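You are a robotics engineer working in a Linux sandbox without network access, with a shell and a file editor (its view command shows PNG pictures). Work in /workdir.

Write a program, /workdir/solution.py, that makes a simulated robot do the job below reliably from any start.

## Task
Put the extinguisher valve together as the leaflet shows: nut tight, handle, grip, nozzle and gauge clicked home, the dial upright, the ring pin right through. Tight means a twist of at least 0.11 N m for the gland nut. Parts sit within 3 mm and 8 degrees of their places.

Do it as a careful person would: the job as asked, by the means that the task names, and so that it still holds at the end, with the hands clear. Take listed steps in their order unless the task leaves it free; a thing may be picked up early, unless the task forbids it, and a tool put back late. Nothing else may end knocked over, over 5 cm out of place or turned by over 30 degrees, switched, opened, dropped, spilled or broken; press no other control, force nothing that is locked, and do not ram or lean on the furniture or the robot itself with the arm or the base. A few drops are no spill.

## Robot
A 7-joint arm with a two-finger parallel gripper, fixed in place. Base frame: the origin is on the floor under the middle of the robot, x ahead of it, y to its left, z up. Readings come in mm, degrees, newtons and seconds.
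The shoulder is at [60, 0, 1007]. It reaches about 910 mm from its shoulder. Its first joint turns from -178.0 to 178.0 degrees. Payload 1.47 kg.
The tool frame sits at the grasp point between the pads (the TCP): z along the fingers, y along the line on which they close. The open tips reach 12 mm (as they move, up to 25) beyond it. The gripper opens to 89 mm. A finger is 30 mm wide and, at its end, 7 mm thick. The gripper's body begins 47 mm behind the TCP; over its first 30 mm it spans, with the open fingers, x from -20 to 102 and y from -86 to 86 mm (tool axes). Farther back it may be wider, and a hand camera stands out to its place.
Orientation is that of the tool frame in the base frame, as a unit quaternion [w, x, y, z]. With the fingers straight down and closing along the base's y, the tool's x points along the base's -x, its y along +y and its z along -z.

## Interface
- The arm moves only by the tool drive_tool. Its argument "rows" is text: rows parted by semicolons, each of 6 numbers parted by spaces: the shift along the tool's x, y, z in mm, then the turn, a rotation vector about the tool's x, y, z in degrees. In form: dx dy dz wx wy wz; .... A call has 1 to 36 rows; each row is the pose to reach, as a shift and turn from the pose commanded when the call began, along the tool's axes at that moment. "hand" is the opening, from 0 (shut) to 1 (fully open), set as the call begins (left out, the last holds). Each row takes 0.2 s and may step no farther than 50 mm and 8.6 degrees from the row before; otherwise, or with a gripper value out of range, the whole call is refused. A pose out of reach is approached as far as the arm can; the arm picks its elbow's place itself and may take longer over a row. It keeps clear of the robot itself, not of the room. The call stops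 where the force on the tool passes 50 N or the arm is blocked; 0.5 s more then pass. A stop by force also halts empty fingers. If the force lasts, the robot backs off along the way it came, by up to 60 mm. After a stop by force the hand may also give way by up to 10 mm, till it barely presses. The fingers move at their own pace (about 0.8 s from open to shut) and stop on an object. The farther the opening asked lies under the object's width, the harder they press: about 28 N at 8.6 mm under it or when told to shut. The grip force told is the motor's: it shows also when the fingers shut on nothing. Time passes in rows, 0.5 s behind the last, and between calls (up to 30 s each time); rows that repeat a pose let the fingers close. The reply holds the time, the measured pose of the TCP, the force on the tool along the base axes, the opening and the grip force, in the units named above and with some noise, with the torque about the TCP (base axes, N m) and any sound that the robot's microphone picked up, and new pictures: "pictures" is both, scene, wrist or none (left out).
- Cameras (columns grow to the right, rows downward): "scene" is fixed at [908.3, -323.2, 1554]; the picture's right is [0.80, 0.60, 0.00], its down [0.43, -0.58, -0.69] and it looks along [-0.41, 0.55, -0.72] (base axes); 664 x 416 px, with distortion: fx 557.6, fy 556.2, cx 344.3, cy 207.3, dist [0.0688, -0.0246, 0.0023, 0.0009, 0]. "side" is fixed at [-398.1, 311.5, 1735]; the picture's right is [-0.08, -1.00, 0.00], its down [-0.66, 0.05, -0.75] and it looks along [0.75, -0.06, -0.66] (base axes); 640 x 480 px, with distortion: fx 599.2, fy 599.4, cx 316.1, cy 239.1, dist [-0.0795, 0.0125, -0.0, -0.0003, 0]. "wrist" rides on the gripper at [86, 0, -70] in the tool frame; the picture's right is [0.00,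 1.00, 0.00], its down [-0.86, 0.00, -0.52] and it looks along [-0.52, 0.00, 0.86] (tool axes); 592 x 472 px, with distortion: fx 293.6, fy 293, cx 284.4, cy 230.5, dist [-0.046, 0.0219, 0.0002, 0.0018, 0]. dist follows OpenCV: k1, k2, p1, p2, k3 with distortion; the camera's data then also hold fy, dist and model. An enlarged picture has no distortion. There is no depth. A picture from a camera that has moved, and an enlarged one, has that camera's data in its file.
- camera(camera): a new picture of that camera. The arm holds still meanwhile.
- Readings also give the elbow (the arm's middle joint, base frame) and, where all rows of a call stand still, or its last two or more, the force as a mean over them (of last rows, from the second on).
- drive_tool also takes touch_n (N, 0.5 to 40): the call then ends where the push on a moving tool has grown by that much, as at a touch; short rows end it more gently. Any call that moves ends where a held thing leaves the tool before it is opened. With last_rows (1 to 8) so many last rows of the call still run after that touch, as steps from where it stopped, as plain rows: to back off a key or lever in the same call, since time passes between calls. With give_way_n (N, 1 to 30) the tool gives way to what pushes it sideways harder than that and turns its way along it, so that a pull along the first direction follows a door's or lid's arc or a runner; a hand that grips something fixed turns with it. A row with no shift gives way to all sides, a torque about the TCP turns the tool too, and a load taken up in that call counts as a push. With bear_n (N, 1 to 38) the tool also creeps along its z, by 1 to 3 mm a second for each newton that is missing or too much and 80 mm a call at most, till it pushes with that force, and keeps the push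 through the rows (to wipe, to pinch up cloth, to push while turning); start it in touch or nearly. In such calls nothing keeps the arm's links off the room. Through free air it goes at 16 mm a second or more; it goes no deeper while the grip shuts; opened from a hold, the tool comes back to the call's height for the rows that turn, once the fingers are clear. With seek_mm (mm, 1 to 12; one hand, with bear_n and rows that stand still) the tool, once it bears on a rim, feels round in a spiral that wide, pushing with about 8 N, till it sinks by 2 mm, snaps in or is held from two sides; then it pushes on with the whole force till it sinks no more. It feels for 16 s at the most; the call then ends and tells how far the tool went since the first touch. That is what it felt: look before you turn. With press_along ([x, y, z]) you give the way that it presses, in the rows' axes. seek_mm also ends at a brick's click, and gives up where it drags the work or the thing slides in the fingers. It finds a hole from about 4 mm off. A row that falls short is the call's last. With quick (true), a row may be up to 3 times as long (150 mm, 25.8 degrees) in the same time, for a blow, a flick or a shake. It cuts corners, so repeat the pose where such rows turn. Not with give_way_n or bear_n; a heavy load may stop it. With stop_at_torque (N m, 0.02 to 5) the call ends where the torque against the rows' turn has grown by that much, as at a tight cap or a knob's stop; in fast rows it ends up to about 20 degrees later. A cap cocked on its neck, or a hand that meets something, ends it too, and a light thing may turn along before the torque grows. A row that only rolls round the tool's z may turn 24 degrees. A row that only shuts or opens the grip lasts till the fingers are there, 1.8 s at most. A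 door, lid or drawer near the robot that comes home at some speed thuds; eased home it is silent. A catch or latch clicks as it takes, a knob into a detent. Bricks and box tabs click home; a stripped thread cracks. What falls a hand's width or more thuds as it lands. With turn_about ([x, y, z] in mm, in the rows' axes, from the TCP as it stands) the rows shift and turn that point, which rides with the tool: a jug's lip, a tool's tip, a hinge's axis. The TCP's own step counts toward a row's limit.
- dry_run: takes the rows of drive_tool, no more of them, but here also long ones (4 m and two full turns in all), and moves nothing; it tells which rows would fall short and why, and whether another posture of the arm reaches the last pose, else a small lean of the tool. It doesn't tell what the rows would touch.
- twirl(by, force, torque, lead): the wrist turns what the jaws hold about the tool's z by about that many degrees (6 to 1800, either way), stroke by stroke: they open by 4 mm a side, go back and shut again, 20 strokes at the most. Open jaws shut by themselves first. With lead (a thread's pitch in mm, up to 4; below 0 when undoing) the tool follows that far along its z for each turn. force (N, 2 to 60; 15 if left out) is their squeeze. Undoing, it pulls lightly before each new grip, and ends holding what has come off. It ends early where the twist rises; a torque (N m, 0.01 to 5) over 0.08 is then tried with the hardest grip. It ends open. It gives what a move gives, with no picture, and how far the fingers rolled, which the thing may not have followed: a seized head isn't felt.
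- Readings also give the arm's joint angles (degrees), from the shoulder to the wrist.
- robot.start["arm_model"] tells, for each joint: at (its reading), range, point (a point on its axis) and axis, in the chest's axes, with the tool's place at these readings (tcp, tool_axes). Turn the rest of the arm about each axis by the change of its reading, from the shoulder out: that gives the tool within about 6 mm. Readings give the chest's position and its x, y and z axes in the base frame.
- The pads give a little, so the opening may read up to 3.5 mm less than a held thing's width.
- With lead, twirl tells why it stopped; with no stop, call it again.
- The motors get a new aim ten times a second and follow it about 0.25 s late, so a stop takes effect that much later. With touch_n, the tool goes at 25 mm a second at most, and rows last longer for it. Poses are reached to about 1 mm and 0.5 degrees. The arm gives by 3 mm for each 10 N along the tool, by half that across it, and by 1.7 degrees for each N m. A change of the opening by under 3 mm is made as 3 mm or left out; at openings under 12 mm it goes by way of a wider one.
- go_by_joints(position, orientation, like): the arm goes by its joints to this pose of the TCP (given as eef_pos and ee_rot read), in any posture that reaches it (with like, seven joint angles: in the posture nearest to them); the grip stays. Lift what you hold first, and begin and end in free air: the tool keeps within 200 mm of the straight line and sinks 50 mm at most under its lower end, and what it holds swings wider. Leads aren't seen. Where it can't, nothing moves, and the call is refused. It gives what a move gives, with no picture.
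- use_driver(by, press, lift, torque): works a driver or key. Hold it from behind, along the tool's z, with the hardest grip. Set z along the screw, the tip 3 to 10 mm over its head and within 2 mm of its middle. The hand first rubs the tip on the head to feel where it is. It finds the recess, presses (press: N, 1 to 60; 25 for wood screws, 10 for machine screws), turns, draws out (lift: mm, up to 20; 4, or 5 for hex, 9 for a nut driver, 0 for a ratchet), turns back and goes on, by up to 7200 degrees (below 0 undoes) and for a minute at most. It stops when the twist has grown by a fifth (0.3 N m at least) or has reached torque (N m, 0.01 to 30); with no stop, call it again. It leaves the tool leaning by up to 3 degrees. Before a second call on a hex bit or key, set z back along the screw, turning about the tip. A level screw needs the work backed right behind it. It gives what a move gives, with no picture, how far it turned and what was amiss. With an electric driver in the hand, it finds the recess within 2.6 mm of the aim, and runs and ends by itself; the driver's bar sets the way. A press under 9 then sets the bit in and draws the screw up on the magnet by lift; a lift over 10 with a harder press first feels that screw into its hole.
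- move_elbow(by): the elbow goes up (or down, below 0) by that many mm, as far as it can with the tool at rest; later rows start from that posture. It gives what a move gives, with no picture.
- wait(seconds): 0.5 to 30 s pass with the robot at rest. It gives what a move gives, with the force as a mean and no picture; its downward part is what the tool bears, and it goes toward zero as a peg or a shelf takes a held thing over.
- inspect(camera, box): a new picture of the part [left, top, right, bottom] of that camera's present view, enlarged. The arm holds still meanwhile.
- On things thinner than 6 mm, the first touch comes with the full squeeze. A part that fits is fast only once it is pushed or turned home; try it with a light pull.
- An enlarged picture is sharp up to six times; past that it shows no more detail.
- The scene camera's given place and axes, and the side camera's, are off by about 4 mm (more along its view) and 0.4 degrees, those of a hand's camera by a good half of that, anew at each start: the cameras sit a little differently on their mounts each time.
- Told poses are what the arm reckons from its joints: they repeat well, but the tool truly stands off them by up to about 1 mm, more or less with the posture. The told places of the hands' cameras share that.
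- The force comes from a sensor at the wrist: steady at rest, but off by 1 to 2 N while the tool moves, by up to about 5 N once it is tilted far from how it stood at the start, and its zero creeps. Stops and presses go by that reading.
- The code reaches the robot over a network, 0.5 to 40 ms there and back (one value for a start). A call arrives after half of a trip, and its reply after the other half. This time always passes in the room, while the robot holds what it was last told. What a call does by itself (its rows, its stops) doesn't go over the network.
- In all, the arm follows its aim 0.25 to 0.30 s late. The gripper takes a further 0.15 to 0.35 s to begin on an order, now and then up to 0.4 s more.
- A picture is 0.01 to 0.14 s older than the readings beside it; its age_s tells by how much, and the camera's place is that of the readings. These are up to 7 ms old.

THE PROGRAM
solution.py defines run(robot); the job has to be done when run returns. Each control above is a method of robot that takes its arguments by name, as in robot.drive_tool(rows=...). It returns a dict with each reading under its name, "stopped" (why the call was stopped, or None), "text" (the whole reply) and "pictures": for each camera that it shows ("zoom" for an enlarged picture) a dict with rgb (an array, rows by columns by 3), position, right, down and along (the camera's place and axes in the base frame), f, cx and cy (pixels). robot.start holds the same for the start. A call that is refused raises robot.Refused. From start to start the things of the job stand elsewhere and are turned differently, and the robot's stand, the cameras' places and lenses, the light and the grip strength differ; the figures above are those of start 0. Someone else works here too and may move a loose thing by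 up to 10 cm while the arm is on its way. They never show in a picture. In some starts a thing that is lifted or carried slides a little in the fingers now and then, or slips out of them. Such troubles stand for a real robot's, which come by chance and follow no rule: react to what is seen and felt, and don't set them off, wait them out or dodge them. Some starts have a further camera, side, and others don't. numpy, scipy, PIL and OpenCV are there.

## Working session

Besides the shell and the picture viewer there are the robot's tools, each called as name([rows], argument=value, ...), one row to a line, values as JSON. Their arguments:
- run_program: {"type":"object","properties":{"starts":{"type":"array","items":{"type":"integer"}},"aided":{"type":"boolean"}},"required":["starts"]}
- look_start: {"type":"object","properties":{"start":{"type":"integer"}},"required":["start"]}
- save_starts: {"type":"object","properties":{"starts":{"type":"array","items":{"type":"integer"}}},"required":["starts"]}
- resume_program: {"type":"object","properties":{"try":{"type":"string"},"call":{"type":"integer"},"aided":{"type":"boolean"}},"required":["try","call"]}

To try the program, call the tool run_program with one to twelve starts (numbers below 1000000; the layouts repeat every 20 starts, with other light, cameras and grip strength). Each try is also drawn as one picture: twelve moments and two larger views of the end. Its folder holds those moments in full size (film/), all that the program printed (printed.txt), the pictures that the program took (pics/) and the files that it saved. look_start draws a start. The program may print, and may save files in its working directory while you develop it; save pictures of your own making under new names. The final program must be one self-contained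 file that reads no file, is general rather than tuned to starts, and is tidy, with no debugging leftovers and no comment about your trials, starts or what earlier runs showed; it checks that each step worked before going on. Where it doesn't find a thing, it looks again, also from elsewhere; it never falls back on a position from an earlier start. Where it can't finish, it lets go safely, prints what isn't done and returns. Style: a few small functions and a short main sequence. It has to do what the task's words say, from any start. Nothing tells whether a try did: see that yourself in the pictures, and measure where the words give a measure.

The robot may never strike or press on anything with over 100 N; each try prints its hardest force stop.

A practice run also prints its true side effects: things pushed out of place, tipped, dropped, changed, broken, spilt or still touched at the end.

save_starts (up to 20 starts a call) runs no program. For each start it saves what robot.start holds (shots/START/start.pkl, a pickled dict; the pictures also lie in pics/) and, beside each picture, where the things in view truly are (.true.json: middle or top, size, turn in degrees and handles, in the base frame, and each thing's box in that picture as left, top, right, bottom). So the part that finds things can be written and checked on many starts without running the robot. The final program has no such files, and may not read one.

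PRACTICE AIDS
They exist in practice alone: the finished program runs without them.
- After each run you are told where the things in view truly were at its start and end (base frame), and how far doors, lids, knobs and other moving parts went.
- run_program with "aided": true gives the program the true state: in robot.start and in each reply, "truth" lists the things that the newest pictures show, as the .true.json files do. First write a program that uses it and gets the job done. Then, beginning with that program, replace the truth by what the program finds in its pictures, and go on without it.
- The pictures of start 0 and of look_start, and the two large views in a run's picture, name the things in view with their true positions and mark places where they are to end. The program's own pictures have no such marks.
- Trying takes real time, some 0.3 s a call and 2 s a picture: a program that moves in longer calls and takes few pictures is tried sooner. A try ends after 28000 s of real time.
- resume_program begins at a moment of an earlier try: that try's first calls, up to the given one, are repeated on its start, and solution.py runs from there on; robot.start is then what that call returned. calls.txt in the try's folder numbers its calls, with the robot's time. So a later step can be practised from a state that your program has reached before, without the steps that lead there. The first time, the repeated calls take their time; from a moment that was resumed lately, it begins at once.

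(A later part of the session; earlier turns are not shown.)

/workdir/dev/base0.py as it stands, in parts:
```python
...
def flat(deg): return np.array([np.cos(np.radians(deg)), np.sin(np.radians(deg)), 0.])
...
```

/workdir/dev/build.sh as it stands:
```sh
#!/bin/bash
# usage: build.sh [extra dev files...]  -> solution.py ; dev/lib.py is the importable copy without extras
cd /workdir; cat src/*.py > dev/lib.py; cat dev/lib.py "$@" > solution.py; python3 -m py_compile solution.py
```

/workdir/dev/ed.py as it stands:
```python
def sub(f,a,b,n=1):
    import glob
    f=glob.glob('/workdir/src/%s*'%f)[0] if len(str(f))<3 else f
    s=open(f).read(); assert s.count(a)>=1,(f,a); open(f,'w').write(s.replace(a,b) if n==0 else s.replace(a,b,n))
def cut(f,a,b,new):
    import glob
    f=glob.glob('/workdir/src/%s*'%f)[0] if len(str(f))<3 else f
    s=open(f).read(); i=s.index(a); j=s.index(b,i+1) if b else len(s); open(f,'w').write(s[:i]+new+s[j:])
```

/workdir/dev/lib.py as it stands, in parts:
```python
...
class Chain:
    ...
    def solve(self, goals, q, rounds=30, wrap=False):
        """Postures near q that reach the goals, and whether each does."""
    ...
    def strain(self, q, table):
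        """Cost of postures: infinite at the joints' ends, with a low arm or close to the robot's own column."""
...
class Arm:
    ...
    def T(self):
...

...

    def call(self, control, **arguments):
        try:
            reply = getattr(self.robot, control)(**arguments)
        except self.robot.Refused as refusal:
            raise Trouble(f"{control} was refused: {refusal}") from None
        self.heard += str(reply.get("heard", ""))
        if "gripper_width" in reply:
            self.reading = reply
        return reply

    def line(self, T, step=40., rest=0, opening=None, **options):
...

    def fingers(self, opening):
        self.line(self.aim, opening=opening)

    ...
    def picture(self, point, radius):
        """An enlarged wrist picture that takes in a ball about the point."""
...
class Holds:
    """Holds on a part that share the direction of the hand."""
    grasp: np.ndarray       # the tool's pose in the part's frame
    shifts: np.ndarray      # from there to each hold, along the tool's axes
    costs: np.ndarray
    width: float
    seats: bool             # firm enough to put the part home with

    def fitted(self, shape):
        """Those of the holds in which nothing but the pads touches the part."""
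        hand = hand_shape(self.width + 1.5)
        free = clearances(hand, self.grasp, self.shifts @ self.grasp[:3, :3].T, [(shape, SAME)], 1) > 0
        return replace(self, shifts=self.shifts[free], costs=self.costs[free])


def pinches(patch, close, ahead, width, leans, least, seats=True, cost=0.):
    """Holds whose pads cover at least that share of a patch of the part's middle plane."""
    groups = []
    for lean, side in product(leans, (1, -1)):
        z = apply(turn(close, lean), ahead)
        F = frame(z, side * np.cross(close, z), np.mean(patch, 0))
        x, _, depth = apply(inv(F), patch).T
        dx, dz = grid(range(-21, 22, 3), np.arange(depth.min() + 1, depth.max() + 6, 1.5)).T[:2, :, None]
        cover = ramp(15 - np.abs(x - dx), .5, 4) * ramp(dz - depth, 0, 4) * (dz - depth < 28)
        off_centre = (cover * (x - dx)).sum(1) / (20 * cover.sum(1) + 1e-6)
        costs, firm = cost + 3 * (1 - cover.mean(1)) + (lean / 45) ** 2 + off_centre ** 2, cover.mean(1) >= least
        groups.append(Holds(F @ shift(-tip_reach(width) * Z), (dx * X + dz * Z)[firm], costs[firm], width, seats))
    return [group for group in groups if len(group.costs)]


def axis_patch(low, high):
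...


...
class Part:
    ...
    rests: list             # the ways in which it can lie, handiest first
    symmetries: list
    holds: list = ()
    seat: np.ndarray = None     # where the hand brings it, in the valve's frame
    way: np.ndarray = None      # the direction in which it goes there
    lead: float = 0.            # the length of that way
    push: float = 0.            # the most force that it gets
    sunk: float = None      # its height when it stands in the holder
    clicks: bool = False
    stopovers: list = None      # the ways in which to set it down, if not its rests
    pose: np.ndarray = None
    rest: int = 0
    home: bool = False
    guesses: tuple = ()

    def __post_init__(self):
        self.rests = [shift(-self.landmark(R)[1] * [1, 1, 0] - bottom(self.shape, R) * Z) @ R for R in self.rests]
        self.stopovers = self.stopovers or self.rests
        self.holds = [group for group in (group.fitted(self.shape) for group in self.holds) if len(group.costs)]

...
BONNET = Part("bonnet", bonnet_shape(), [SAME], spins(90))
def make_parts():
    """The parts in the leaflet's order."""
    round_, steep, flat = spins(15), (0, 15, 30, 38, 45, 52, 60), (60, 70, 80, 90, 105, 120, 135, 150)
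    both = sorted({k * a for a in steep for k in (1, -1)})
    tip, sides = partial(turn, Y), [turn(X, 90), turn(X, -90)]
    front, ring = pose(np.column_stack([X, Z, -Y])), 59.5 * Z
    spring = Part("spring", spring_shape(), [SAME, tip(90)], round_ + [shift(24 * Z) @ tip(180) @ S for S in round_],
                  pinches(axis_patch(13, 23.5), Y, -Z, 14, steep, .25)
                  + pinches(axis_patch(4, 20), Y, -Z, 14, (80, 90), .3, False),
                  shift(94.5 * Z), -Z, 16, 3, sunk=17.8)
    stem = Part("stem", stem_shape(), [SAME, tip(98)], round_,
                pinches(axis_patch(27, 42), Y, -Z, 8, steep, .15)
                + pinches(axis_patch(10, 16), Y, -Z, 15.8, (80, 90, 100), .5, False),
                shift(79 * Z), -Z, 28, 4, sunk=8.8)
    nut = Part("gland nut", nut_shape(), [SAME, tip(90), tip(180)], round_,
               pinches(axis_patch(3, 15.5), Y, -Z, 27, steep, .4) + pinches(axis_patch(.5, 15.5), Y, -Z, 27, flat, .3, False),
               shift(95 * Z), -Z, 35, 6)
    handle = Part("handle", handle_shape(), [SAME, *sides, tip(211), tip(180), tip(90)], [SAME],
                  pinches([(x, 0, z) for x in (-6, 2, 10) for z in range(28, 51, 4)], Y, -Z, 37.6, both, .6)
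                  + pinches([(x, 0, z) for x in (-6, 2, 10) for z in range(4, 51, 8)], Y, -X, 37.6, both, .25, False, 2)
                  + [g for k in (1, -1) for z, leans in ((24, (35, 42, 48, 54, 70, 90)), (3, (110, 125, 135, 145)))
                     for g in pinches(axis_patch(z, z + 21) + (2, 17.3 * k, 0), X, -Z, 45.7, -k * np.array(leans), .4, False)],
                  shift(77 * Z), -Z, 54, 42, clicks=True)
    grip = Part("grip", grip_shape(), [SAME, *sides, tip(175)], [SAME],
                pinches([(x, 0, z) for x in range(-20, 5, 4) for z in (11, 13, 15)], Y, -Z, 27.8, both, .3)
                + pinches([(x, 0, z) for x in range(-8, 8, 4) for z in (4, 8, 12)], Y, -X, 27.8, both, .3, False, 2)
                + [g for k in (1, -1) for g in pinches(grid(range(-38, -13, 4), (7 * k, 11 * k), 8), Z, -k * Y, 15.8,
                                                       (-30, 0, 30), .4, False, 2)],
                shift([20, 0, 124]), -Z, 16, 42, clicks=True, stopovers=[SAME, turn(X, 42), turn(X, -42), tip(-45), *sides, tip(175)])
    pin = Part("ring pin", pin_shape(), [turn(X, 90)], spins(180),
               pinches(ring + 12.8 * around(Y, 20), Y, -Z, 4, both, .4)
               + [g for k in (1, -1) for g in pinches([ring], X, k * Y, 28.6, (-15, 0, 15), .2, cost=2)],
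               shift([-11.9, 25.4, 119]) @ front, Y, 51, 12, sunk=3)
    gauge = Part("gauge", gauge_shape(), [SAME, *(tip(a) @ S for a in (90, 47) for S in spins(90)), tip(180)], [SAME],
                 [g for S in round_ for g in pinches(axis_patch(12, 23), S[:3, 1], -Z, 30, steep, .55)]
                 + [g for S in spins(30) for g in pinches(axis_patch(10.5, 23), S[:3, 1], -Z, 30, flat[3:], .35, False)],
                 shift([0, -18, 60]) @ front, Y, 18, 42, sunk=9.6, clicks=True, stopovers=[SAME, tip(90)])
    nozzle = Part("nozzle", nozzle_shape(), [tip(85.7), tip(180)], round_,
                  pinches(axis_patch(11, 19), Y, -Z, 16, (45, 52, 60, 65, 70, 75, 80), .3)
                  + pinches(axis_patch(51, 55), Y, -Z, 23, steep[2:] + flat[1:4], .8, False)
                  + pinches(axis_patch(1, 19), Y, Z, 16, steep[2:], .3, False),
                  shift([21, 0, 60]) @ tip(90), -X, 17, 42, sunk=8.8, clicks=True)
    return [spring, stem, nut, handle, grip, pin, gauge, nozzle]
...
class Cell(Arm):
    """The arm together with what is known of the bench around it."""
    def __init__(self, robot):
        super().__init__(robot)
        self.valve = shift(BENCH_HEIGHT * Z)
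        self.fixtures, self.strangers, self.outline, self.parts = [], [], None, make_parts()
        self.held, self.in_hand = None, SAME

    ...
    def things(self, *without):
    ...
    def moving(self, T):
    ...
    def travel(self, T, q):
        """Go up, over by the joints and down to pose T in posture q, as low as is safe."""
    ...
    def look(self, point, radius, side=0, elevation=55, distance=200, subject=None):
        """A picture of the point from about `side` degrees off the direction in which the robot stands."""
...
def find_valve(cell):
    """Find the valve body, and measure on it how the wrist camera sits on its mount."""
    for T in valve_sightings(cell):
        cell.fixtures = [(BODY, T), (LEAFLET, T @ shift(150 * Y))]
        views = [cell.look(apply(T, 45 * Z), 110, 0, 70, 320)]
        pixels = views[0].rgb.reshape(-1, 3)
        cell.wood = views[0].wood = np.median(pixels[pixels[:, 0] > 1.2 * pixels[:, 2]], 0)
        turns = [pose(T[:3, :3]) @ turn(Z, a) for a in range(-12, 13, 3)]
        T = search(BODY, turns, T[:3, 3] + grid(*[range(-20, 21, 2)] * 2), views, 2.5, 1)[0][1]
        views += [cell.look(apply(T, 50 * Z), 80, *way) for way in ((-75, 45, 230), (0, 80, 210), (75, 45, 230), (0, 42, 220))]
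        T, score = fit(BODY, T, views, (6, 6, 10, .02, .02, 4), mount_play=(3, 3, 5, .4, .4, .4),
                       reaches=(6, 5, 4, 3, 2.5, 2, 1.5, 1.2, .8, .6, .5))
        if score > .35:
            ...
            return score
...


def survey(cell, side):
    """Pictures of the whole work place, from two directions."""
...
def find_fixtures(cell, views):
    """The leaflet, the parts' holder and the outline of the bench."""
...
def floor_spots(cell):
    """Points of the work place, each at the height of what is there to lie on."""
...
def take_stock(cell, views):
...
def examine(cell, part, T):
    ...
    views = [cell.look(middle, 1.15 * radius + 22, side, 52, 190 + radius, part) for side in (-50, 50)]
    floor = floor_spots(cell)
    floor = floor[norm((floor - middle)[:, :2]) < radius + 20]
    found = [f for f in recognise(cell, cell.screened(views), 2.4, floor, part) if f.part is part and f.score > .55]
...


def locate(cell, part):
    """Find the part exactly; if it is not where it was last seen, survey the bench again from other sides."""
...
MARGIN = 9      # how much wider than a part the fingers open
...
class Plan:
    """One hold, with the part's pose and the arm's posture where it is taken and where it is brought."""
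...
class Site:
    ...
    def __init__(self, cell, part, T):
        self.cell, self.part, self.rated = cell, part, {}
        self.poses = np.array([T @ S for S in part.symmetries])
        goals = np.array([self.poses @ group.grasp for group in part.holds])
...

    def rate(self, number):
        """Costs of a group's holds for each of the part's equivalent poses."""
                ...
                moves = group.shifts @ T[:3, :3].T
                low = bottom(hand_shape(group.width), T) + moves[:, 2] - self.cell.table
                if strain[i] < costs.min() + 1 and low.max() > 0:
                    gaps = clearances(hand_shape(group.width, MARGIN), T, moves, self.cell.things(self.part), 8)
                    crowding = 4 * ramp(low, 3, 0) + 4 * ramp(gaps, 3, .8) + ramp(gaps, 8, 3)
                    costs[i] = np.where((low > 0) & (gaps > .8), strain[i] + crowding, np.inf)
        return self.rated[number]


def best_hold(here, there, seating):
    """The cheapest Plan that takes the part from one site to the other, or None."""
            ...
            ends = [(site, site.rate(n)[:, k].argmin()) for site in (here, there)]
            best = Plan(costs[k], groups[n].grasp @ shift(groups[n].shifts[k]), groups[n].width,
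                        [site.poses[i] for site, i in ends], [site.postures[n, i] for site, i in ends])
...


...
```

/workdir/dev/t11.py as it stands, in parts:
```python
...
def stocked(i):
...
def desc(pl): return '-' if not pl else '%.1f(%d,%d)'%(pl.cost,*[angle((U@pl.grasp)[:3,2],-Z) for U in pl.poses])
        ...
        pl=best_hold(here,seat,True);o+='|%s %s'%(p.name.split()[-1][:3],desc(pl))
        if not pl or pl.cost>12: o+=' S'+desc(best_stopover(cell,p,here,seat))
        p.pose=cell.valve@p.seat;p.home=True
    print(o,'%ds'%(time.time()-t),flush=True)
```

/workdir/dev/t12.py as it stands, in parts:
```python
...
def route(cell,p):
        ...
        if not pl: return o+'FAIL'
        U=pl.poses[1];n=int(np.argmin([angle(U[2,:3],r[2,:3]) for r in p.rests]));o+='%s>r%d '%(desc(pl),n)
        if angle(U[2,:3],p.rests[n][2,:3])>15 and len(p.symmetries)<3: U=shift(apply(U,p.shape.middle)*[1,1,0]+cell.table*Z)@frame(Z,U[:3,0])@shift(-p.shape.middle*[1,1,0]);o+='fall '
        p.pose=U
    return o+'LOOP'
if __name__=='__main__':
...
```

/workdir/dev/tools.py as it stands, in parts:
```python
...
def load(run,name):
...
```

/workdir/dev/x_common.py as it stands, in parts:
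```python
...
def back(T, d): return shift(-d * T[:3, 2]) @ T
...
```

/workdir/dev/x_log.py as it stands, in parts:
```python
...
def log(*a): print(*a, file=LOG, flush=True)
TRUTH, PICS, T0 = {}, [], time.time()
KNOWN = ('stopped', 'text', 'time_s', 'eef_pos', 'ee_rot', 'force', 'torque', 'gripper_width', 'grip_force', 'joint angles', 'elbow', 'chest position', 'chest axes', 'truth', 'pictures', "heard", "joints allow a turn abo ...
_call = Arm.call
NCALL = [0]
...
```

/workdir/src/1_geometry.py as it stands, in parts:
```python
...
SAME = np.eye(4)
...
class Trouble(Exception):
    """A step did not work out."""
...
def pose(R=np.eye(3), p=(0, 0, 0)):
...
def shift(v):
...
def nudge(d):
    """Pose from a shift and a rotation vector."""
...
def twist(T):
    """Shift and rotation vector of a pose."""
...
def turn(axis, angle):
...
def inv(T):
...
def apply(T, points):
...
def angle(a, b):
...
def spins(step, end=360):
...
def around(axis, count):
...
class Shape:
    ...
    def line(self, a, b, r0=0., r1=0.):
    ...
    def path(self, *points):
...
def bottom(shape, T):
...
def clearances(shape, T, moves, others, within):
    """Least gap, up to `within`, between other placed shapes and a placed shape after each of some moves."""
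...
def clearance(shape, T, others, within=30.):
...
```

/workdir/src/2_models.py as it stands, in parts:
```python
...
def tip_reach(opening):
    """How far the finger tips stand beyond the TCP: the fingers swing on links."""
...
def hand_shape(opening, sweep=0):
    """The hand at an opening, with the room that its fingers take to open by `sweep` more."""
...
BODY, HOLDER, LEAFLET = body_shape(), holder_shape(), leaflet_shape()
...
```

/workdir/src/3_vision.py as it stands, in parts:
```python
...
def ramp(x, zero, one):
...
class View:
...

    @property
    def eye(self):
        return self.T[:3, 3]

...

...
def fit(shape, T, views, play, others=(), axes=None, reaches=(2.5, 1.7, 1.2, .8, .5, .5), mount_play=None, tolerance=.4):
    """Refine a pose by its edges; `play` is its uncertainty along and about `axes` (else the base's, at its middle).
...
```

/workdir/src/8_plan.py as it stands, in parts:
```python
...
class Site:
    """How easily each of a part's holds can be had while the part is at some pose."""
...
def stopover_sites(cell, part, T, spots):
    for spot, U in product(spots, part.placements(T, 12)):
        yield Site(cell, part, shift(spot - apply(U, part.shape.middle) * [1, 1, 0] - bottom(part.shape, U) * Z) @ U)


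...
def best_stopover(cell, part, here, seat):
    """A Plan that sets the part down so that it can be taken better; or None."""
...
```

```bash
cd /workdir; export OMP_NUM_THREADS=1 OPENBLAS_NUM_THREADS=1
PYTHONPATH=dev python3 - <<'E'
from ed import *
sub(5,'''                  pinches(axis_patch(11, 19), Y, -Z, 16, (45, 52, 60, 65, 70, 75, 80), .3)
''','''                  pinches(axis_patch(32, 41), Y, -Z, 19.4, (45, 60, 70, 80, 86, 95), .4)
''')
sub(5,'turn(X, -42), tip(-45), *sides, tip(175)]','turn(X, -42), tip(-65), *sides, tip(175)]')
sub(5,'shift(95 * Z), -Z, 35, 6)','shift(95 * Z), -Z, 35, 6, settles=5, stopovers=[SAME, tip(90), dropped])')
sub(5,'shift(94.5 * Z), -Z, 16, 3, sunk=17.8)','shift(94.5 * Z), -Z, 16, 3, sunk=17.8, settles=30.5)')
sub(5,'stopovers=[SAME, tip(90)])','stopovers=[SAME, tip(90), dropped])')
sub(5,'    tip, sides = partial(turn, Y), [turn(X, 90), turn(X, -90)]\n','    tip, sides, dropped = partial(turn, Y), [turn(X, 90), turn(X, -90)], shift(10 * Z) @ turn(Y, 90)\n')
sub(5,'    clicks: bool = False\n','    settles: float = 0.     # how far it goes on from there\n    clicks: bool = False\n')
sub(5,'        self.stopovers = self.stopovers or self.rests\n','')
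sub(5,'    def __post_init__(self):\n','    def __post_init__(self):\n        self.stopovers = self.stopovers or self.rests\n')
sub(8,'''        yield Site(cell, part, shift(spot - apply(U, part.shape.middle) * [1, 1, 0] - bottom(part.shape, U) * Z) @ U)''',
'''        foot = apply(U, part.shape.middle) * [1, 1, 0] + bottom(part.shape, pose(U[:3, :3])) * Z
        yield Site(cell, part, shift(spot - foot) @ U)''')
for f in ('dev/t11.py','dev/t12.py'): sub(f,'p.pose=cell.valve@p.seat;','p.pose=cell.valve@shift(p.settles*p.way)@p.seat;')
sub('dev/t12.py','angle(U[2,:3],r[2,:3]) for r','abs(U[2,2]-r[2,2]) if len(p.symmetries)>2 or p.name=="gauge" else angle(U[2,:3],r[2,:3]) for r')
sub('dev/t12.py',"        p.pose=U\n","        p.pose=shift((cell.table-bottom(p.shape,U))*Z)@U\n")
sub('dev/t12.py',"len(p.symmetries)<3:","p.name=='grip':")
sub('dev/t11.py',"if not pl or pl.cost>12: o+=' S'+desc(best_stopover(cell,p,here,seat))","if not pl or pl.cost>9: o+=' S'+desc(best_stopover(cell,p,here,seat))")
E
bash dev/build.sh; (timeout 570 python3 dev/t12.py 2 stem nut grip gauge nozzle > /tmp/a.txt 2>&1 &  timeout 570 python3 dev/t11.py 0 3 7 9 10 12 13 14 15 16 17 18 19 > /tmp/b.txt 2>&1; wait); cat /tmp/a.txt /tmp/b.txt
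```

```text
stem 0  || 0.6(0,0) || 1.2(15,15) 1s
stem 1  || 15.3(59,38) || 15.3(17,18)>r1 8.1(60,38) 5s
gland nut 0  || 2.2(0,0) || 2.2(0,0) 4s
gland nut 1  || 10.1(9,10)>r1 3.1(60,30) || 9.9(10,10)>r1 3.1(60,30) 22s
gland nut 2  || 14.4(59,30)>r1 3.1(60,30) || 15.3(60,30)>r1 3.1(60,30) 36s
grip 0  || 2.7(0,0) || 2.4(0,0) 0s
grip 1  || 8.0(0,48)>r0 fall 2.4(0,0) || 8.0(0,48)>r0 fall 2.4(0,0) 5s
grip 2  || 9.8(29,54)>r0 fall 2.4(0,0) || 8.4(0,48)>r0 fall 2.4(0,0) 6s
grip 3  || 22.8(35,35)>r3 10.8(57,63)>r0 fall 2.4(0,0) || FAIL 17s
gauge 0  || 3.2(15,79) || 1.5(15,79) 1s
gauge 1  || 7.6(30,60)>r0 1.6(15,79) || 8.1(29,60)>r0 1.6(15,79) 12s
gauge 5  || 4.9(31,15)>r0 1.5(15,79) || 4.8(32,15)>r0 1.5(15,79) 12s
gauge 9  || 23.9(59,30)>r1 6.3(60,30)>r0 1.6(15,79) || 25.6(59,30)>r1 6.3(60,30)>r0 1.6(15,79) 31s
nozzle 0  || 2.4(40,45) || 3.0(25,33) 1s
nozzle 1  || 9.8(38,56)>r0 2.4(40,45) || 9.8(38,56)>r0 2.4(40,45) 16s
 0|spr 0.6(0,0)|ste 2.1(38,37)|nut 2.2(0,0)|han - S4.9(42,48)|gri 2.4(5,0)|pin 2.9(16,89)|gau 1.7(29,69)|noz 2.3(45,52) 5s
 3|spr - S18.3(15,0)|ste 0.6(0,0)|nut 3.0(14,15)|han - S10.9(20,20)|gri 5.0(13,14)|pin 3.5(29,89)|gau 2.5(30,69)|noz 3.2(40,59) 16s
 7|spr 0.4(0,0)|ste 0.6(0,0)|nut 2.6(1,0)|han - S4.9(47,42)|gri 3.1(0,0)|pin 3.7(27,89)|gau 2.3(37,80)|noz - S- 15s
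 9|spr 0.4(0,0)|ste 0.6(0,0)|nut 2.2(0,0)|han - S11.4(0,0)|gri 2.4(0,0)|pin 2.8(16,89)|gau 3.4(44,69)|noz 4.1(15,19) 7s
10|spr 0.4(0,0)|ste 0.6(0,0)|nut 2.5(15,15)|han - S8.4(19,69)|gri 3.5(0,0)|pin 3.7(28,89)|gau 2.4(38,80)|noz 2.2(40,52) 5s
12|spr - S14.5(0,0)|ste 0.6(0,0)|nut 2.2(0,0)|han - S5.4(35,54)|gri 2.9(5,0)|pin 3.2(32,89)|gau 2.1(37,57)|noz - S- 22s
13|spr 0.4(3,0)|ste 0.6(0,0)|nut 2.3(0,0)|han - S4.3(55,35)|gri 2.4(1,0)|pin 2.8(14,90)|gau - S18.9(30,30)|noz - S- 26s
14|spr 0.4(0,0)|ste 0.6(0,0)|nut 2.3(1,0)|han - S7.4(21,69)|gri 2.4(0,0)|pin 3.3(28,89)|gau 4.8(51,56)|noz 2.5(40,46) 6s
15|spr 0.4(0,0)|ste 0.7(0,0)|nut 2.2(0,0)|han - S6.1(19,69)|gri 2.4(4,0)|pin 3.3(13,89)|gau 3.0(29,61)|noz - S- 15s
16|spr 0.4(0,0)|ste 0.6(0,0)|nut 2.2(0,0)|han - S11.3(0,0)|gri 2.4(0,0)|pin 3.4(31,89)|gau 2.0(36,57)|noz 3.0(41,44) 6s
17|spr 0.4(0,0)|ste 0.8(0,0)|nut 2.5(15,15)|han - S6.6(36,54)|gri 3.1(0,0)|pin 3.1(28,89)|gau 3.0(37,57)|noz - S13.4(5,5) 13s
18|spr 1.0(0,0)|ste 0.6(0,0)|nut 2.5(14,14)|han - S6.9(19,69)|gri 7.2(14,15)|pin 2.6(13,89)|gau 3.8(14,75)|noz 2.1(45,46) 6s
19|spr 0.4(4,0)|ste 0.6(0,0)|nut 2.3(0,0)|han - S6.5(19,69)|gri 2.4(3,0)|pin 2.9(13,89)|gau 2.1(29,75)|noz 2.6(44,44) 6s
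```

```bash
cd /workdir; export OMP_NUM_THREADS=1 OPENBLAS_NUM_THREADS=1; PYTHONPATH=dev python3 - <<'E'
from ed import *
sub(5,'''                  + pinches(axis_patch(1, 19), Y, Z, 16, steep[2:], .3, False),''',
'''                  + pinches(axis_patch(10, 19), Y, Z, 16, steep[2:] + flat[1:4], .3, False)
                  + pinches(2.5 * around(Z, 6) + 27.6 * Z, Z, X, 55.2, (0,), .6, False, 2),''')
sub(5,'''                  + pinches(axis_patch(4, 20), Y, -Z, 14, (80, 90), .3, False),''',
'''                  + pinches(axis_patch(4, 20), Y, -Z, 14, (80, 90), .3, False)
                  + pinches(2.5 * around(Z, 6) + 12 * Z, Z, X, 24, (0,), .6, False, 2),''')
E
cat > /tmp/q.py <<'E'
import sys,time; sys.path.insert(0,'/workdir/dev')
from t12 import *
for i in map(int,sys.argv[1:]):
    cell=stocked(i);t=time.time();o='%2d'%i
    for p in cell.parts:
        if p.name=='nozzle' or p.rest>0 and p.name!='handle': o+='|%s gap %.1f %s'%(p.name,clearance(p.shape,p.pose,cell.things(p)),route(cell,p))
        p.pose=cell.valve@shift(p.settles*p.way)@p.seat;p.home=True
    print(o,'%ds'%(time.time()-t),flush=True)
E
bash dev/build.sh; (python3 /tmp/q.py 3 7 12 > /tmp/a.txt 2>&1 &  python3 /tmp/q.py 13 15 17 > /tmp/b.txt 2>&1; wait); cat /tmp/a.txt /tmp/b.txt
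```

```text
 3|spring gap 7.4 18.3(15,0)>r1 4.9(59,30)|nozzle gap 15.3 3.2(40,59) 12s
 7|nozzle gap 3.7 9.9(4,4)>r0 2.1(40,52) 11s
12|spring gap 3.6 14.5(0,0)>r1 4.9(60,30)|nozzle gap 1.9 FAIL 23s
13|gauge gap 1.7 18.9(30,30)>r1 6.0(60,30)>r0 1.3(30,61)|nozzle gap 1.8 14.5(15,4)>r0 2.3(40,46) 31s
15|nozzle gap 0.9 9.0(4,4)>r0 2.2(40,44) 11s
17|nozzle gap 4.9 13.4(5,5)>r0 2.2(40,46) 10s
```

```bash
cd /workdir; export OMP_NUM_THREADS=1 OPENBLAS_NUM_THREADS=1; python3 dev/t7.py a 12:nozzle 15:nozzle 7:nozzle 17:nozzle
```

```text
12 nozzle [229.74 -67.86   8.35] [23.0, 23.0, 55.0] -83.0 86 [744.0, 774.0]
15 nozzle [282.77 -37.02   7.68] [23.0, 23.0, 55.0] -53.0 86 [744.0, 774.0]
7 nozzle [237.29 -81.35   7.89] [23.0, 23.0, 55.0] -57.0 86 [742.0, 777.0]
17 nozzle [250.57 -34.73   8.58] [23.0, 23.0, 55.0] -88.0 86 [742.0, 777.0]
```

View /workdir/v/a.png

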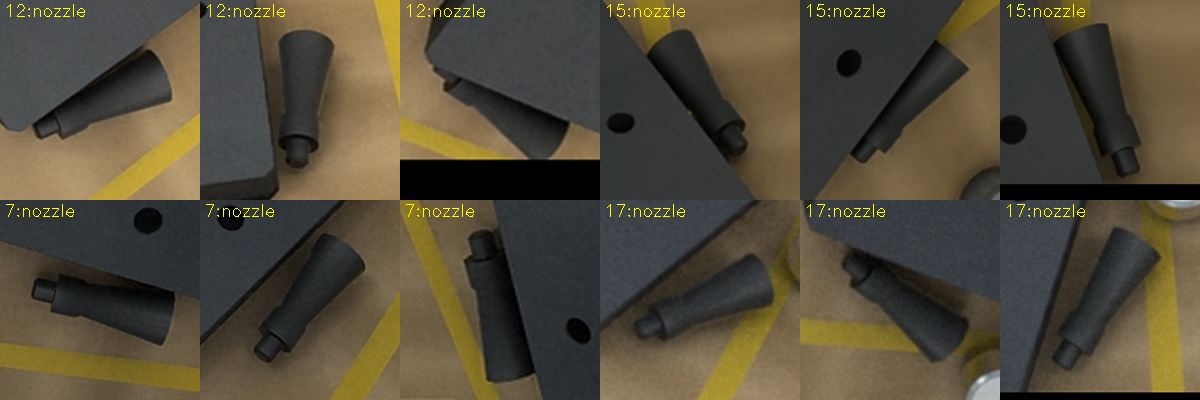

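```bash
cd /workdir; export OMP_NUM_THREADS=1 OPENBLAS_NUM_THREADS=1; cat > /tmp/q.py <<'E'
import sys,time; sys.path.insert(0,'/workdir/dev')
from t12 import *
cell=stocked(12)
for p in cell.parts[:-1]: p.pose=cell.valve@shift(p.settles*p.way)@p.seat;p.home=True
p=cell.parts[-1];s=Site(cell,p,p.pose);H=cell.fixtures[2][1]
print(apply(inv(H)@p.pose,[0*Z,55*Z]),bottom(p.shape,p.pose)-cell.table)
for n,g in enumerate(p.holds):
    if np.isfinite(s.rate(n)).any(): print('ok',n,g.width,s.rate(n).min())
    if g.width>50:
        i=np.argmin((s.poses@g.grasp)[:,2,2]);T=s.poses[i]@g.grasp;mv=g.shifts@T[:3,:3].T
        print(s.strain[n,i],np.column_stack([g.shifts[:,[0,2]],bottom(hand_shape(g.width),T)+mv[:,2]-cell.table,clearances(hand_shape(g.width,9),T,mv,cell.things(p),8)])[[0,1,2,3,4,5,-6,-5,-4,-3,-2,-1]].T)
E
python3 /tmp/q.py
```

```text
[[-62.95  74.89   6.73]
 [-73.62  21.04  10.18]] -1.3102698023401445
0.026651139353756216 [[-12.   -12.    -9.    -9.    -9.    -9.     9.     9.     9.     9.    12.    12.  ]
 [  6.33   7.83   3.33   4.83   6.33   7.83   3.33   4.83   6.33   7.83   6.33   7.83]
 [ -0.54  -2.04   2.48   0.98  -0.52  -2.01   2.62   1.12  -0.38  -1.87  -0.35  -1.85]
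 [  2.71   2.71   0.64   0.64   0.57   0.57  -7.56  -8.74  -7.24  -5.75  -7.27  -7.83]]
0.010520980520032721 [[-12.   -12.    -9.    -9.    -9.    -9.     9.     9.     9.     9.    12.    12.  ]
 [  6.33   7.83   3.33   4.83   6.33   7.83   3.33   4.83   6.33   7.83   6.33   7.83]
 [ -0.35  -1.85   2.62   1.12  -0.38  -1.87   2.48   0.98  -0.52  -2.01  -0.54  -2.04]
 [ -7.27  -7.83  -7.56  -8.74  -7.24  -5.75   0.64   0.64   0.57   0.57   2.71   2.71]]
```

```bash
cd /workdir; export OMP_NUM_THREADS=1 OPENBLAS_NUM_THREADS=1; PYTHONPATH=dev python3 - <<'E'
from ed import *
sub(5,'range(-21, 22, 3)','range(-20, 21, 2)')
sub(8,'''        self.poses = np.array''','''        self.floor = min(cell.table, bottom(part.shape, T))
        self.poses = np.array''')
sub(8,'moves[:, 2] - self.cell.table','moves[:, 2] - self.floor')
sub(8,'4 * ramp(gaps, 3, .8)','5 * ramp(gaps, 3, .3)');sub(8,'(gaps > .8)','(gaps > .3)')
sub(8,'''    grasp: np.ndarray
    width: float
''','''    group: Holds
    grasp: np.ndarray
''')
sub(8,'''Plan(costs[k], groups[n].grasp @ shift(groups[n].shifts[k]), groups[n].width,''','''Plan(costs[k], groups[n], groups[n].grasp @ shift(groups[n].shifts[k]),''')
sub(7,'''    floor = floor_spots(cell)
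    floor = floor[''','''    cell.fixtures[2:] = [(HOLDER, fit(HOLDER, U, views, (1, 1, .1, 0, 0, .5), cell.things()[3:])[0]) for _, U in cell.fixtures[2:]]
    floor = floor_spots(cell)
    floor = floor[''')
sub(4,'''    def fingers(self, opening):''','''    def home_in(self, T):
        """Go straight to T and take out what the arm then lacks of it."""
        self.line(T, 15, 1)
        for _ in range(2):
            if np.abs(twist(inv(T) @ self.T)).max() > .25:
                self.line(T @ inv(self.T) @ self.aim, 15, 1)

    def advance(self, way, length, **options):
        """Go so far along a direction from where the arm aims. Returns how far the tool went."""
        start = self.T[:3, 3]
        self.line(shift(length * way) @ self.aim, 3 if options else 15, 1, **options)
        return (self.T[:3, 3] - start) @ way

    def fingers(self, opening):''')
sub(6,'''    @property
    def table(self):''','''    def call(self, control, **arguments):
        reply = super().call(control, **arguments)
        if self.held and self.opening < self.grip_width - 2.5:
            part, self.held, self.aim = self.held, None, self.T
            part.pose = None
            raise Trouble(f"the {part.name} slipped out of the fingers")
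        return reply

    @property
    def table(self):''')
sub(6,'self.held, self.in_hand = None, SAME','self.held, self.in_hand, self.grip_width = None, SAME, 0.')
E
cat > src/9_job.py <<'E'


# ---------------------------------------------------------------- handling

def go_near(cell, T, q, offset):
    """Travel to the pose that lies by an offset beside T, in the posture akin to q."""
    near = shift(offset) @ T
    postures, reached = cell.chain.solve([near], q)
    if not reached[0]:
        raise Trouble("the way to a hold is out of reach")
    cell.travel(near, postures[0])


def take(cell, part, plan):
    """Grip the part as planned, after a last look, and lift it."""
    seen, width = plan.poses[0], plan.group.width
    T = seen @ plan.grasp
    cell.fingers(width + MARGIN)
    go_near(cell, T, plan.postures[0], -45 * T[:3, 2])
    view = cell.picture(apply(seen, part.shape.middle), part.shape.radius + 15)
    seen, edges = fit(part.shape, seen, [view], (1.2, 1.2, .5, .3, .3, 1.5), cell.things(part))
    note("pregrasp", part, seen, edges, plan.poses[0])
    if edges < .35:
        raise Trouble(f"the {part.name} is no longer where it was")
    T = seen @ plan.grasp
    cell.home_in(T @ shift(-30 * Z))
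    if cell.advance(T[:3, 2], 30, touch_n=4) < 27:
        cell.advance(T[:3, 2], -25)
        raise Trouble(f"the fingers met something at the {part.name}")
    cell.fingers(0)
    if not max(2, width - 3.5) < cell.opening < width + 2.5:
        cell.fingers(width + MARGIN)
        cell.advance(T[:3, 2], -30)
        raise Trouble(f"the {part.name} was not gripped properly")
    cell.held, cell.grip_width = part, cell.opening
    cell.in_hand = inv(plan.grasp @ nudge(twist(inv(T) @ cell.T) * [1, 0, 1, 0, 1, 0]))
    cell.advance(Z, 25)


def let_go(cell):
    """Open the fingers a little and draw them back."""
    part, cell.held = cell.held, None
    part.pose = cell.T @ cell.in_hand
    cell.line(cell.T, opening=cell.grip_width + MARGIN)
    cell.advance(cell.T[:3, 2], -40)


def measure_hold(cell, view):
    """Correct where the held part is thought to sit between the pads."""
    part, pads = cell.held, cell.T @ shift(15 * Z)
    T, edges = fit(part.shape, cell.T @ cell.in_hand, [view], (1, .3, 1, .7, 2, .7), cell.things(), pads)
    note("inhand", part, T, edges, cell.T @ cell.in_hand)
    cell.in_hand = inv(cell.T) @ T


def set_down(cell, part, plan):
    goal = plan.poses[1]
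    go_near(cell, goal @ cell.in_hand_inverse, plan.postures[1], 25 * Z)
    measure_hold(cell, cell.picture(apply(cell.T @ cell.in_hand, part.shape.middle), part.shape.radius + 15))
    cell.home_in(shift(10 * Z) @ goal @ inv(cell.in_hand))
    cell.advance(-Z, 12, touch_n=2.5)
    let_go(cell)


def bring(cell, part, plan):
    """Bring the held part before its seat and line it up by sight."""
    start = shift(-part.lead * apply(pose(cell.valve[:3, :3]), part.way)) @ plan.poses[1]
    go_near(cell, start @ inv(cell.in_hand), plan.postures[1], 0 * Z)
    cell.home_in(start @ inv(cell.in_hand))
    view = cell.picture((apply(start, part.shape.middle) + apply(cell.valve, 70 * Z)) / 2, 70)
    measure_hold(cell, view)
    valve, edges = fit(BODY, cell.valve, [view], (1, 1, 1, .2, .2, .3), cell.things()[1:] + cell.moving(cell.T)[1:])
    note("host", None, valve, edges, cell.valve)
    start = valve @ inv(cell.valve) @ start
    cell.home_in(start @ inv(cell.in_hand))
    return start
E
cat > dev/x_note.py <<'E'
def truth_of(part):
    return [v for k, v in TRUTH.items() if part.name.split()[-1] in k and not k.startswith('tap')][0]
def note(what, part, T, score, before):
    cell = CELL[0]; V = pose(cell.valve[:3, :3]); mid = part.shape.middle if part else 70 * Z
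    d = apply(T, mid) - apply(before, mid); s = "  %s %s score %.2f moved %s turn %s" % (what, part.name if part else "", score, apply(inv(V), d), twist(inv(before) @ T)[3:])
    if part and TRUTH:
        t = truth_of(part); e = np.array(t["centre"]) - apply(T, mid); s += " truth-est(valve) %s (tool) %s tilt %s/%.0f" % (apply(inv(V), e), cell.T[:3, :3].T @ e, t.get("tilt"), angle(T[:3, 2], Z))
    log(s)
CELL = []
def save(cell, tag):
    pickle.dump(dict(valve=cell.valve, mount=cell.mount, wood=cell.wood, outline=cell.outline, fixtures=[T for _, T in cell.fixtures], strangers=[T for _, T in cell.strangers],
        parts=[(p.pose, p.rest, p.home) for p in cell.parts], start={k: v for k, v in cell.start.items() if k != "pictures"}, held=cell.parts.index(cell.held) if cell.held else None, in_hand=cell.in_hand, grip_width=cell.grip_width, aim=cell.aim), open("c_%d.pkl" % NCALL[0], "wb"))
    log("CHECKPOINT", tag, NCALL[0])
def restore(robot, path):
    I = pickle.load(open(path, "rb")); now = robot.start; robot.start = dict(I["start"], **{k: v for k, v in now.items() if k != "pictures"}); robot.start["pictures"] = {}
    NCALL[0] = int(path.split("_")[-1][:-4])
    cell = Cell(robot); cell.start = I["start"]
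    for k in "valve mount wood outline in_hand grip_width aim".split(): setattr(cell, k, I[k])
    cell.fixtures = list(zip((BODY, LEAFLET, HOLDER), I["fixtures"])); cell.strangers = [(BONNET.shape, T) for T in I["strangers"]]
    for p, (p.pose, p.rest, p.home) in zip(cell.parts, I["parts"]): pass
    cell.held = None if I["held"] is None else cell.parts[I["held"]]
    CELL.append(cell); return cell
E
sed -i 's/goal @ cell.in_hand_inverse/goal @ inv(cell.in_hand)/' src/9_job.py
cat > dev/e11.py <<'E'
def rows(d, n=1): return ";".join(["%.3f %.3f %.3f 0 0 0" % tuple(d)] * n)
def bear(cell, way, force, n=3, **k):
    r = cell.call("drive_tool", rows=rows((0, 0, 0), n), bear_n=force, press_along=(cell.T[:3, :3].T @ way).round(4).tolist(), **k); cell.aim = cell.T
    log("   TEXT", r["text"][:60], "...", [l for l in r["text"].split("\n") if not any(l.startswith(x) for x in KNOWN)])
def run(robot):
    cell = Cell(robot); cell.start = robot.start; CELL.append(cell)
    find_valve(cell); views = survey(cell, 0); find_fixtures(cell, views); take_stock(cell, views); del views
    for part in cell.parts:
        save(cell, part.name)
        for attempt in range(5):
          try:
            locate(cell, part)
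            here, seat = Site(cell, part, part.pose), Site(cell, part, cell.valve @ part.seat)
            plan = best_hold(here, seat, True)
            if not plan or (part.name == "gauge" and part.rest):
                plan = best_stopover(cell, part, here, seat); log("STOPOVER", plan.cost); take(cell, part, plan); set_down(cell, part, plan); continue
            log("PLAN", part.name, plan.cost, twist(plan.grasp)); take(cell, part, plan); start = bring(cell, part, plan)
            way = cell.valve[:3, :3] @ part.way
            left = lambda: (start[:3, 3] - (cell.T @ cell.in_hand)[:3, 3]) @ way + part.lead
            cell.advance(way, part.lead + (6.5 if part.name == "spring" else 2), touch_n=3); log("LEFT", left()); save(cell, "touch")
            cell.heard = ""
            if part.clicks or left() > 2:
                bear(cell, way, 35 if part.clicks else 9, seek_mm=3); log("LEFT", left(), cell.heard)
            if part.clicks and "snap" not in cell.heard or left() > 3:
                bear(cell, way, 38 if part.clicks else 9, 10); log("LEFT", left(), cell.heard)
            cell.picture(apply(cell.T @ cell.in_hand, part.shape.middle), 60)
            let_go(cell); part.pose, part.home = shift(part.settles * way) @ plan.poses[1], True
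            if part.name == "gland nut":
                goals = [cell.valve @ shift((98 + tip_reach(27)) * Z) @ turn(X, 180) @ S for S in spins(30)]
                q, s = cell.chain.postures(goals, cell.table); i = np.argmin(s + (q[:, 6] / 150) ** 2)
                cell.fingers(38); go_near(cell, goals[i], q[i], 35 * Z); cell.home_in(shift(30 * Z) @ goals[i]); cell.advance(-Z, 30, touch_n=4)
                for k in range(3):
                    r = cell.call("twirl", by=720, force=20, torque=.2, lead=1.5); cell.aim = cell.T
                    if "torque" in (r["stopped"] or ""): break
                cell.advance(Z, 45)
            views = [cell.look(apply(part.pose, part.shape.middle), part.shape.radius + 40, side, e, 220) for side, e in (((0, 88),) if part.name == "spring" else ((-50, 35), (50, 35)))]
            T, sc = fit(part.shape, part.pose, views, (2, 2, 2, 3, 3, 3), cell.things(part) if part.name != "spring" else ()); note("final", part, T, sc, part.pose)
            V, sc = fit(BODY, cell.valve, views, (1, 1, 1, .2, .2, .3), cell.things()[1:]); note("host", None, V, sc, cell.valve)
            break
          except Trouble as e: log("TROUBLE", e)
E
bash dev/build.sh dev/x_log.py dev/x_note.py dev/e11.py
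```

```text
(no output)
```

run_program(starts=[2,5], aided=true)

```text
start 2: the program crashed; ended at 0 s after 1 calls; force stops 0; side effects: none; picture: runs/019_start2/film.png
truly, at the start (base frame, mm): valve spring middle [642.0, 187.0, 762.0], turned 7.0 degrees; valve stem middle [606.0, 221.0, 772.0], turned -73.0 degrees; ring pin middle [702.0, 92.0, 791.0], turned -62.0 degrees; gland nut middle [533.0, -40.0, 758.0], turned 146.0 degrees; carrying handle middle [516.0, 294.0, 769.0], turned -173.0 degrees; squeeze grip middle [363.0, 154.0, 758.0], turned 158.0 degrees; pressure gauge middle [683.0, -148.0, 762.0], turned -45.0 degrees; nozzle middle [719.0, -86.0, 759.0], turned -79.0 degrees; valve parts holder middle [661.0, 36.0, 762.0], turned -62.0 degrees
truly, at the end (base frame, mm): valve spring middle [642.0, 187.0, 762.0], turned 7.0 degrees; valve stem middle [606.0, 221.0, 772.0], turned -73.0 degrees; ring pin middle [702.0, 92.0, 791.0], turned -62.0 degrees; gland nut middle [533.0, -40.0, 758.0], turned 146.0 degrees; carrying handle middle [516.0, 294.0, 769.0], turned -173.0 degrees; squeeze grip middle [363.0, 154.0, 758.0], turned 158.0 degrees; pressure gauge middle [683.0, -148.0, 762.0], turned -45.0 degrees; nozzle middle [719.0, -86.0, 759.0], turned -79.0 degrees; valve parts holder middle [661.0, 36.0, 762.0], turned -62.0 degrees
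Traceback (most recent call last):
  File "solution.py", line 1382, in run
    cell = Cell(robot); cell.start = robot.start; CELL.append(cell)
  File "solution.py", line 861, in __init__
    super().__init__(robot)
    ~~~~~~~~~~~~~~~~^^^^^^^
  File "solution.py", line 651, in __init__
    self.lens = self.call("camera", camera="wrist")["pictures"]["wrist"]
                ~~~~~~~~~^^^^^^^^^^^^^^^^^^^^^^^^^^
  File "solution.py", line 868, in call
    if self.held and self.opening < self.grip_width - 2.5:
       ^^^^^^^^^
AttributeError: 'Cell' object has no attribute 'held'. Did you mean: 'heard'?

start 5: the program crashed; ended at 0 s after 1 calls; force stops 0; side effects: none; picture: runs/019_start5/film.png
truly, at the start (base frame, mm): valve spring middle [503.0, 62.0, 762.0], turned -178.0 degrees; valve stem middle [346.0, 274.0, 772.0], turned 18.0 degrees; ring pin middle [608.0, 216.0, 791.0], turned -43.0 degrees; gland nut middle [440.0, 176.0, 758.0], turned -122.0 degrees; carrying handle middle [390.0, 413.0, 769.0], turned -70.0 degrees; squeeze grip middle [270.0, 338.0, 758.0], turned -94.0 degrees; pressure gauge middle [725.0, 114.0, 762.0], turned 67.0 degrees; nozzle middle [673.0, 57.0, 759.0], turned -98.0 degrees; leaflet middle [717.0, 399.0, 883.0], turned -52.0 degrees
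truly, at the end (base frame, mm): valve spring middle [503.0, 62.0, 762.0], turned -178.0 degrees; valve stem middle [346.0, 274.0, 772.0], turned 18.0 degrees; ring pin middle [608.0, 216.0, 791.0], turned -43.0 degrees; gland nut middle [440.0, 176.0, 758.0], turned -122.0 degrees; carrying handle middle [390.0, 413.0, 769.0], turned -70.0 degrees; squeeze grip middle [270.0, 338.0, 758.0], turned -94.0 degrees; pressure gauge middle [725.0, 114.0, 762.0], turned 67.0 degrees; nozzle middle [673.0, 57.0, 759.0], turned -98.0 degrees; leaflet middle [717.0, 399.0, 883.0], turned -52.0 degrees
Traceback (most recent call last):
  File "solution.py", line 1382, in run
    cell = Cell(robot); cell.start = robot.start; CELL.append(cell)
  File "solution.py", line 861, in __init__
    super().__init__(robot)
    ~~~~~~~~~~~~~~~~^^^^^^^
  File "solution.py", line 651, in __init__
    self.lens = self.call("camera", camera="wrist")["pictures"]["wrist"]
                ~~~~~~~~~^^^^^^^^^^^^^^^^^^^^^^^^^^
  File "solution.py", line 868, in call
    if self.held and self.opening < self.grip_width - 2.5:
       ^^^^^^^^^
AttributeError: 'Cell' object has no attribute 'held'. Did you mean: 'heard'?
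```

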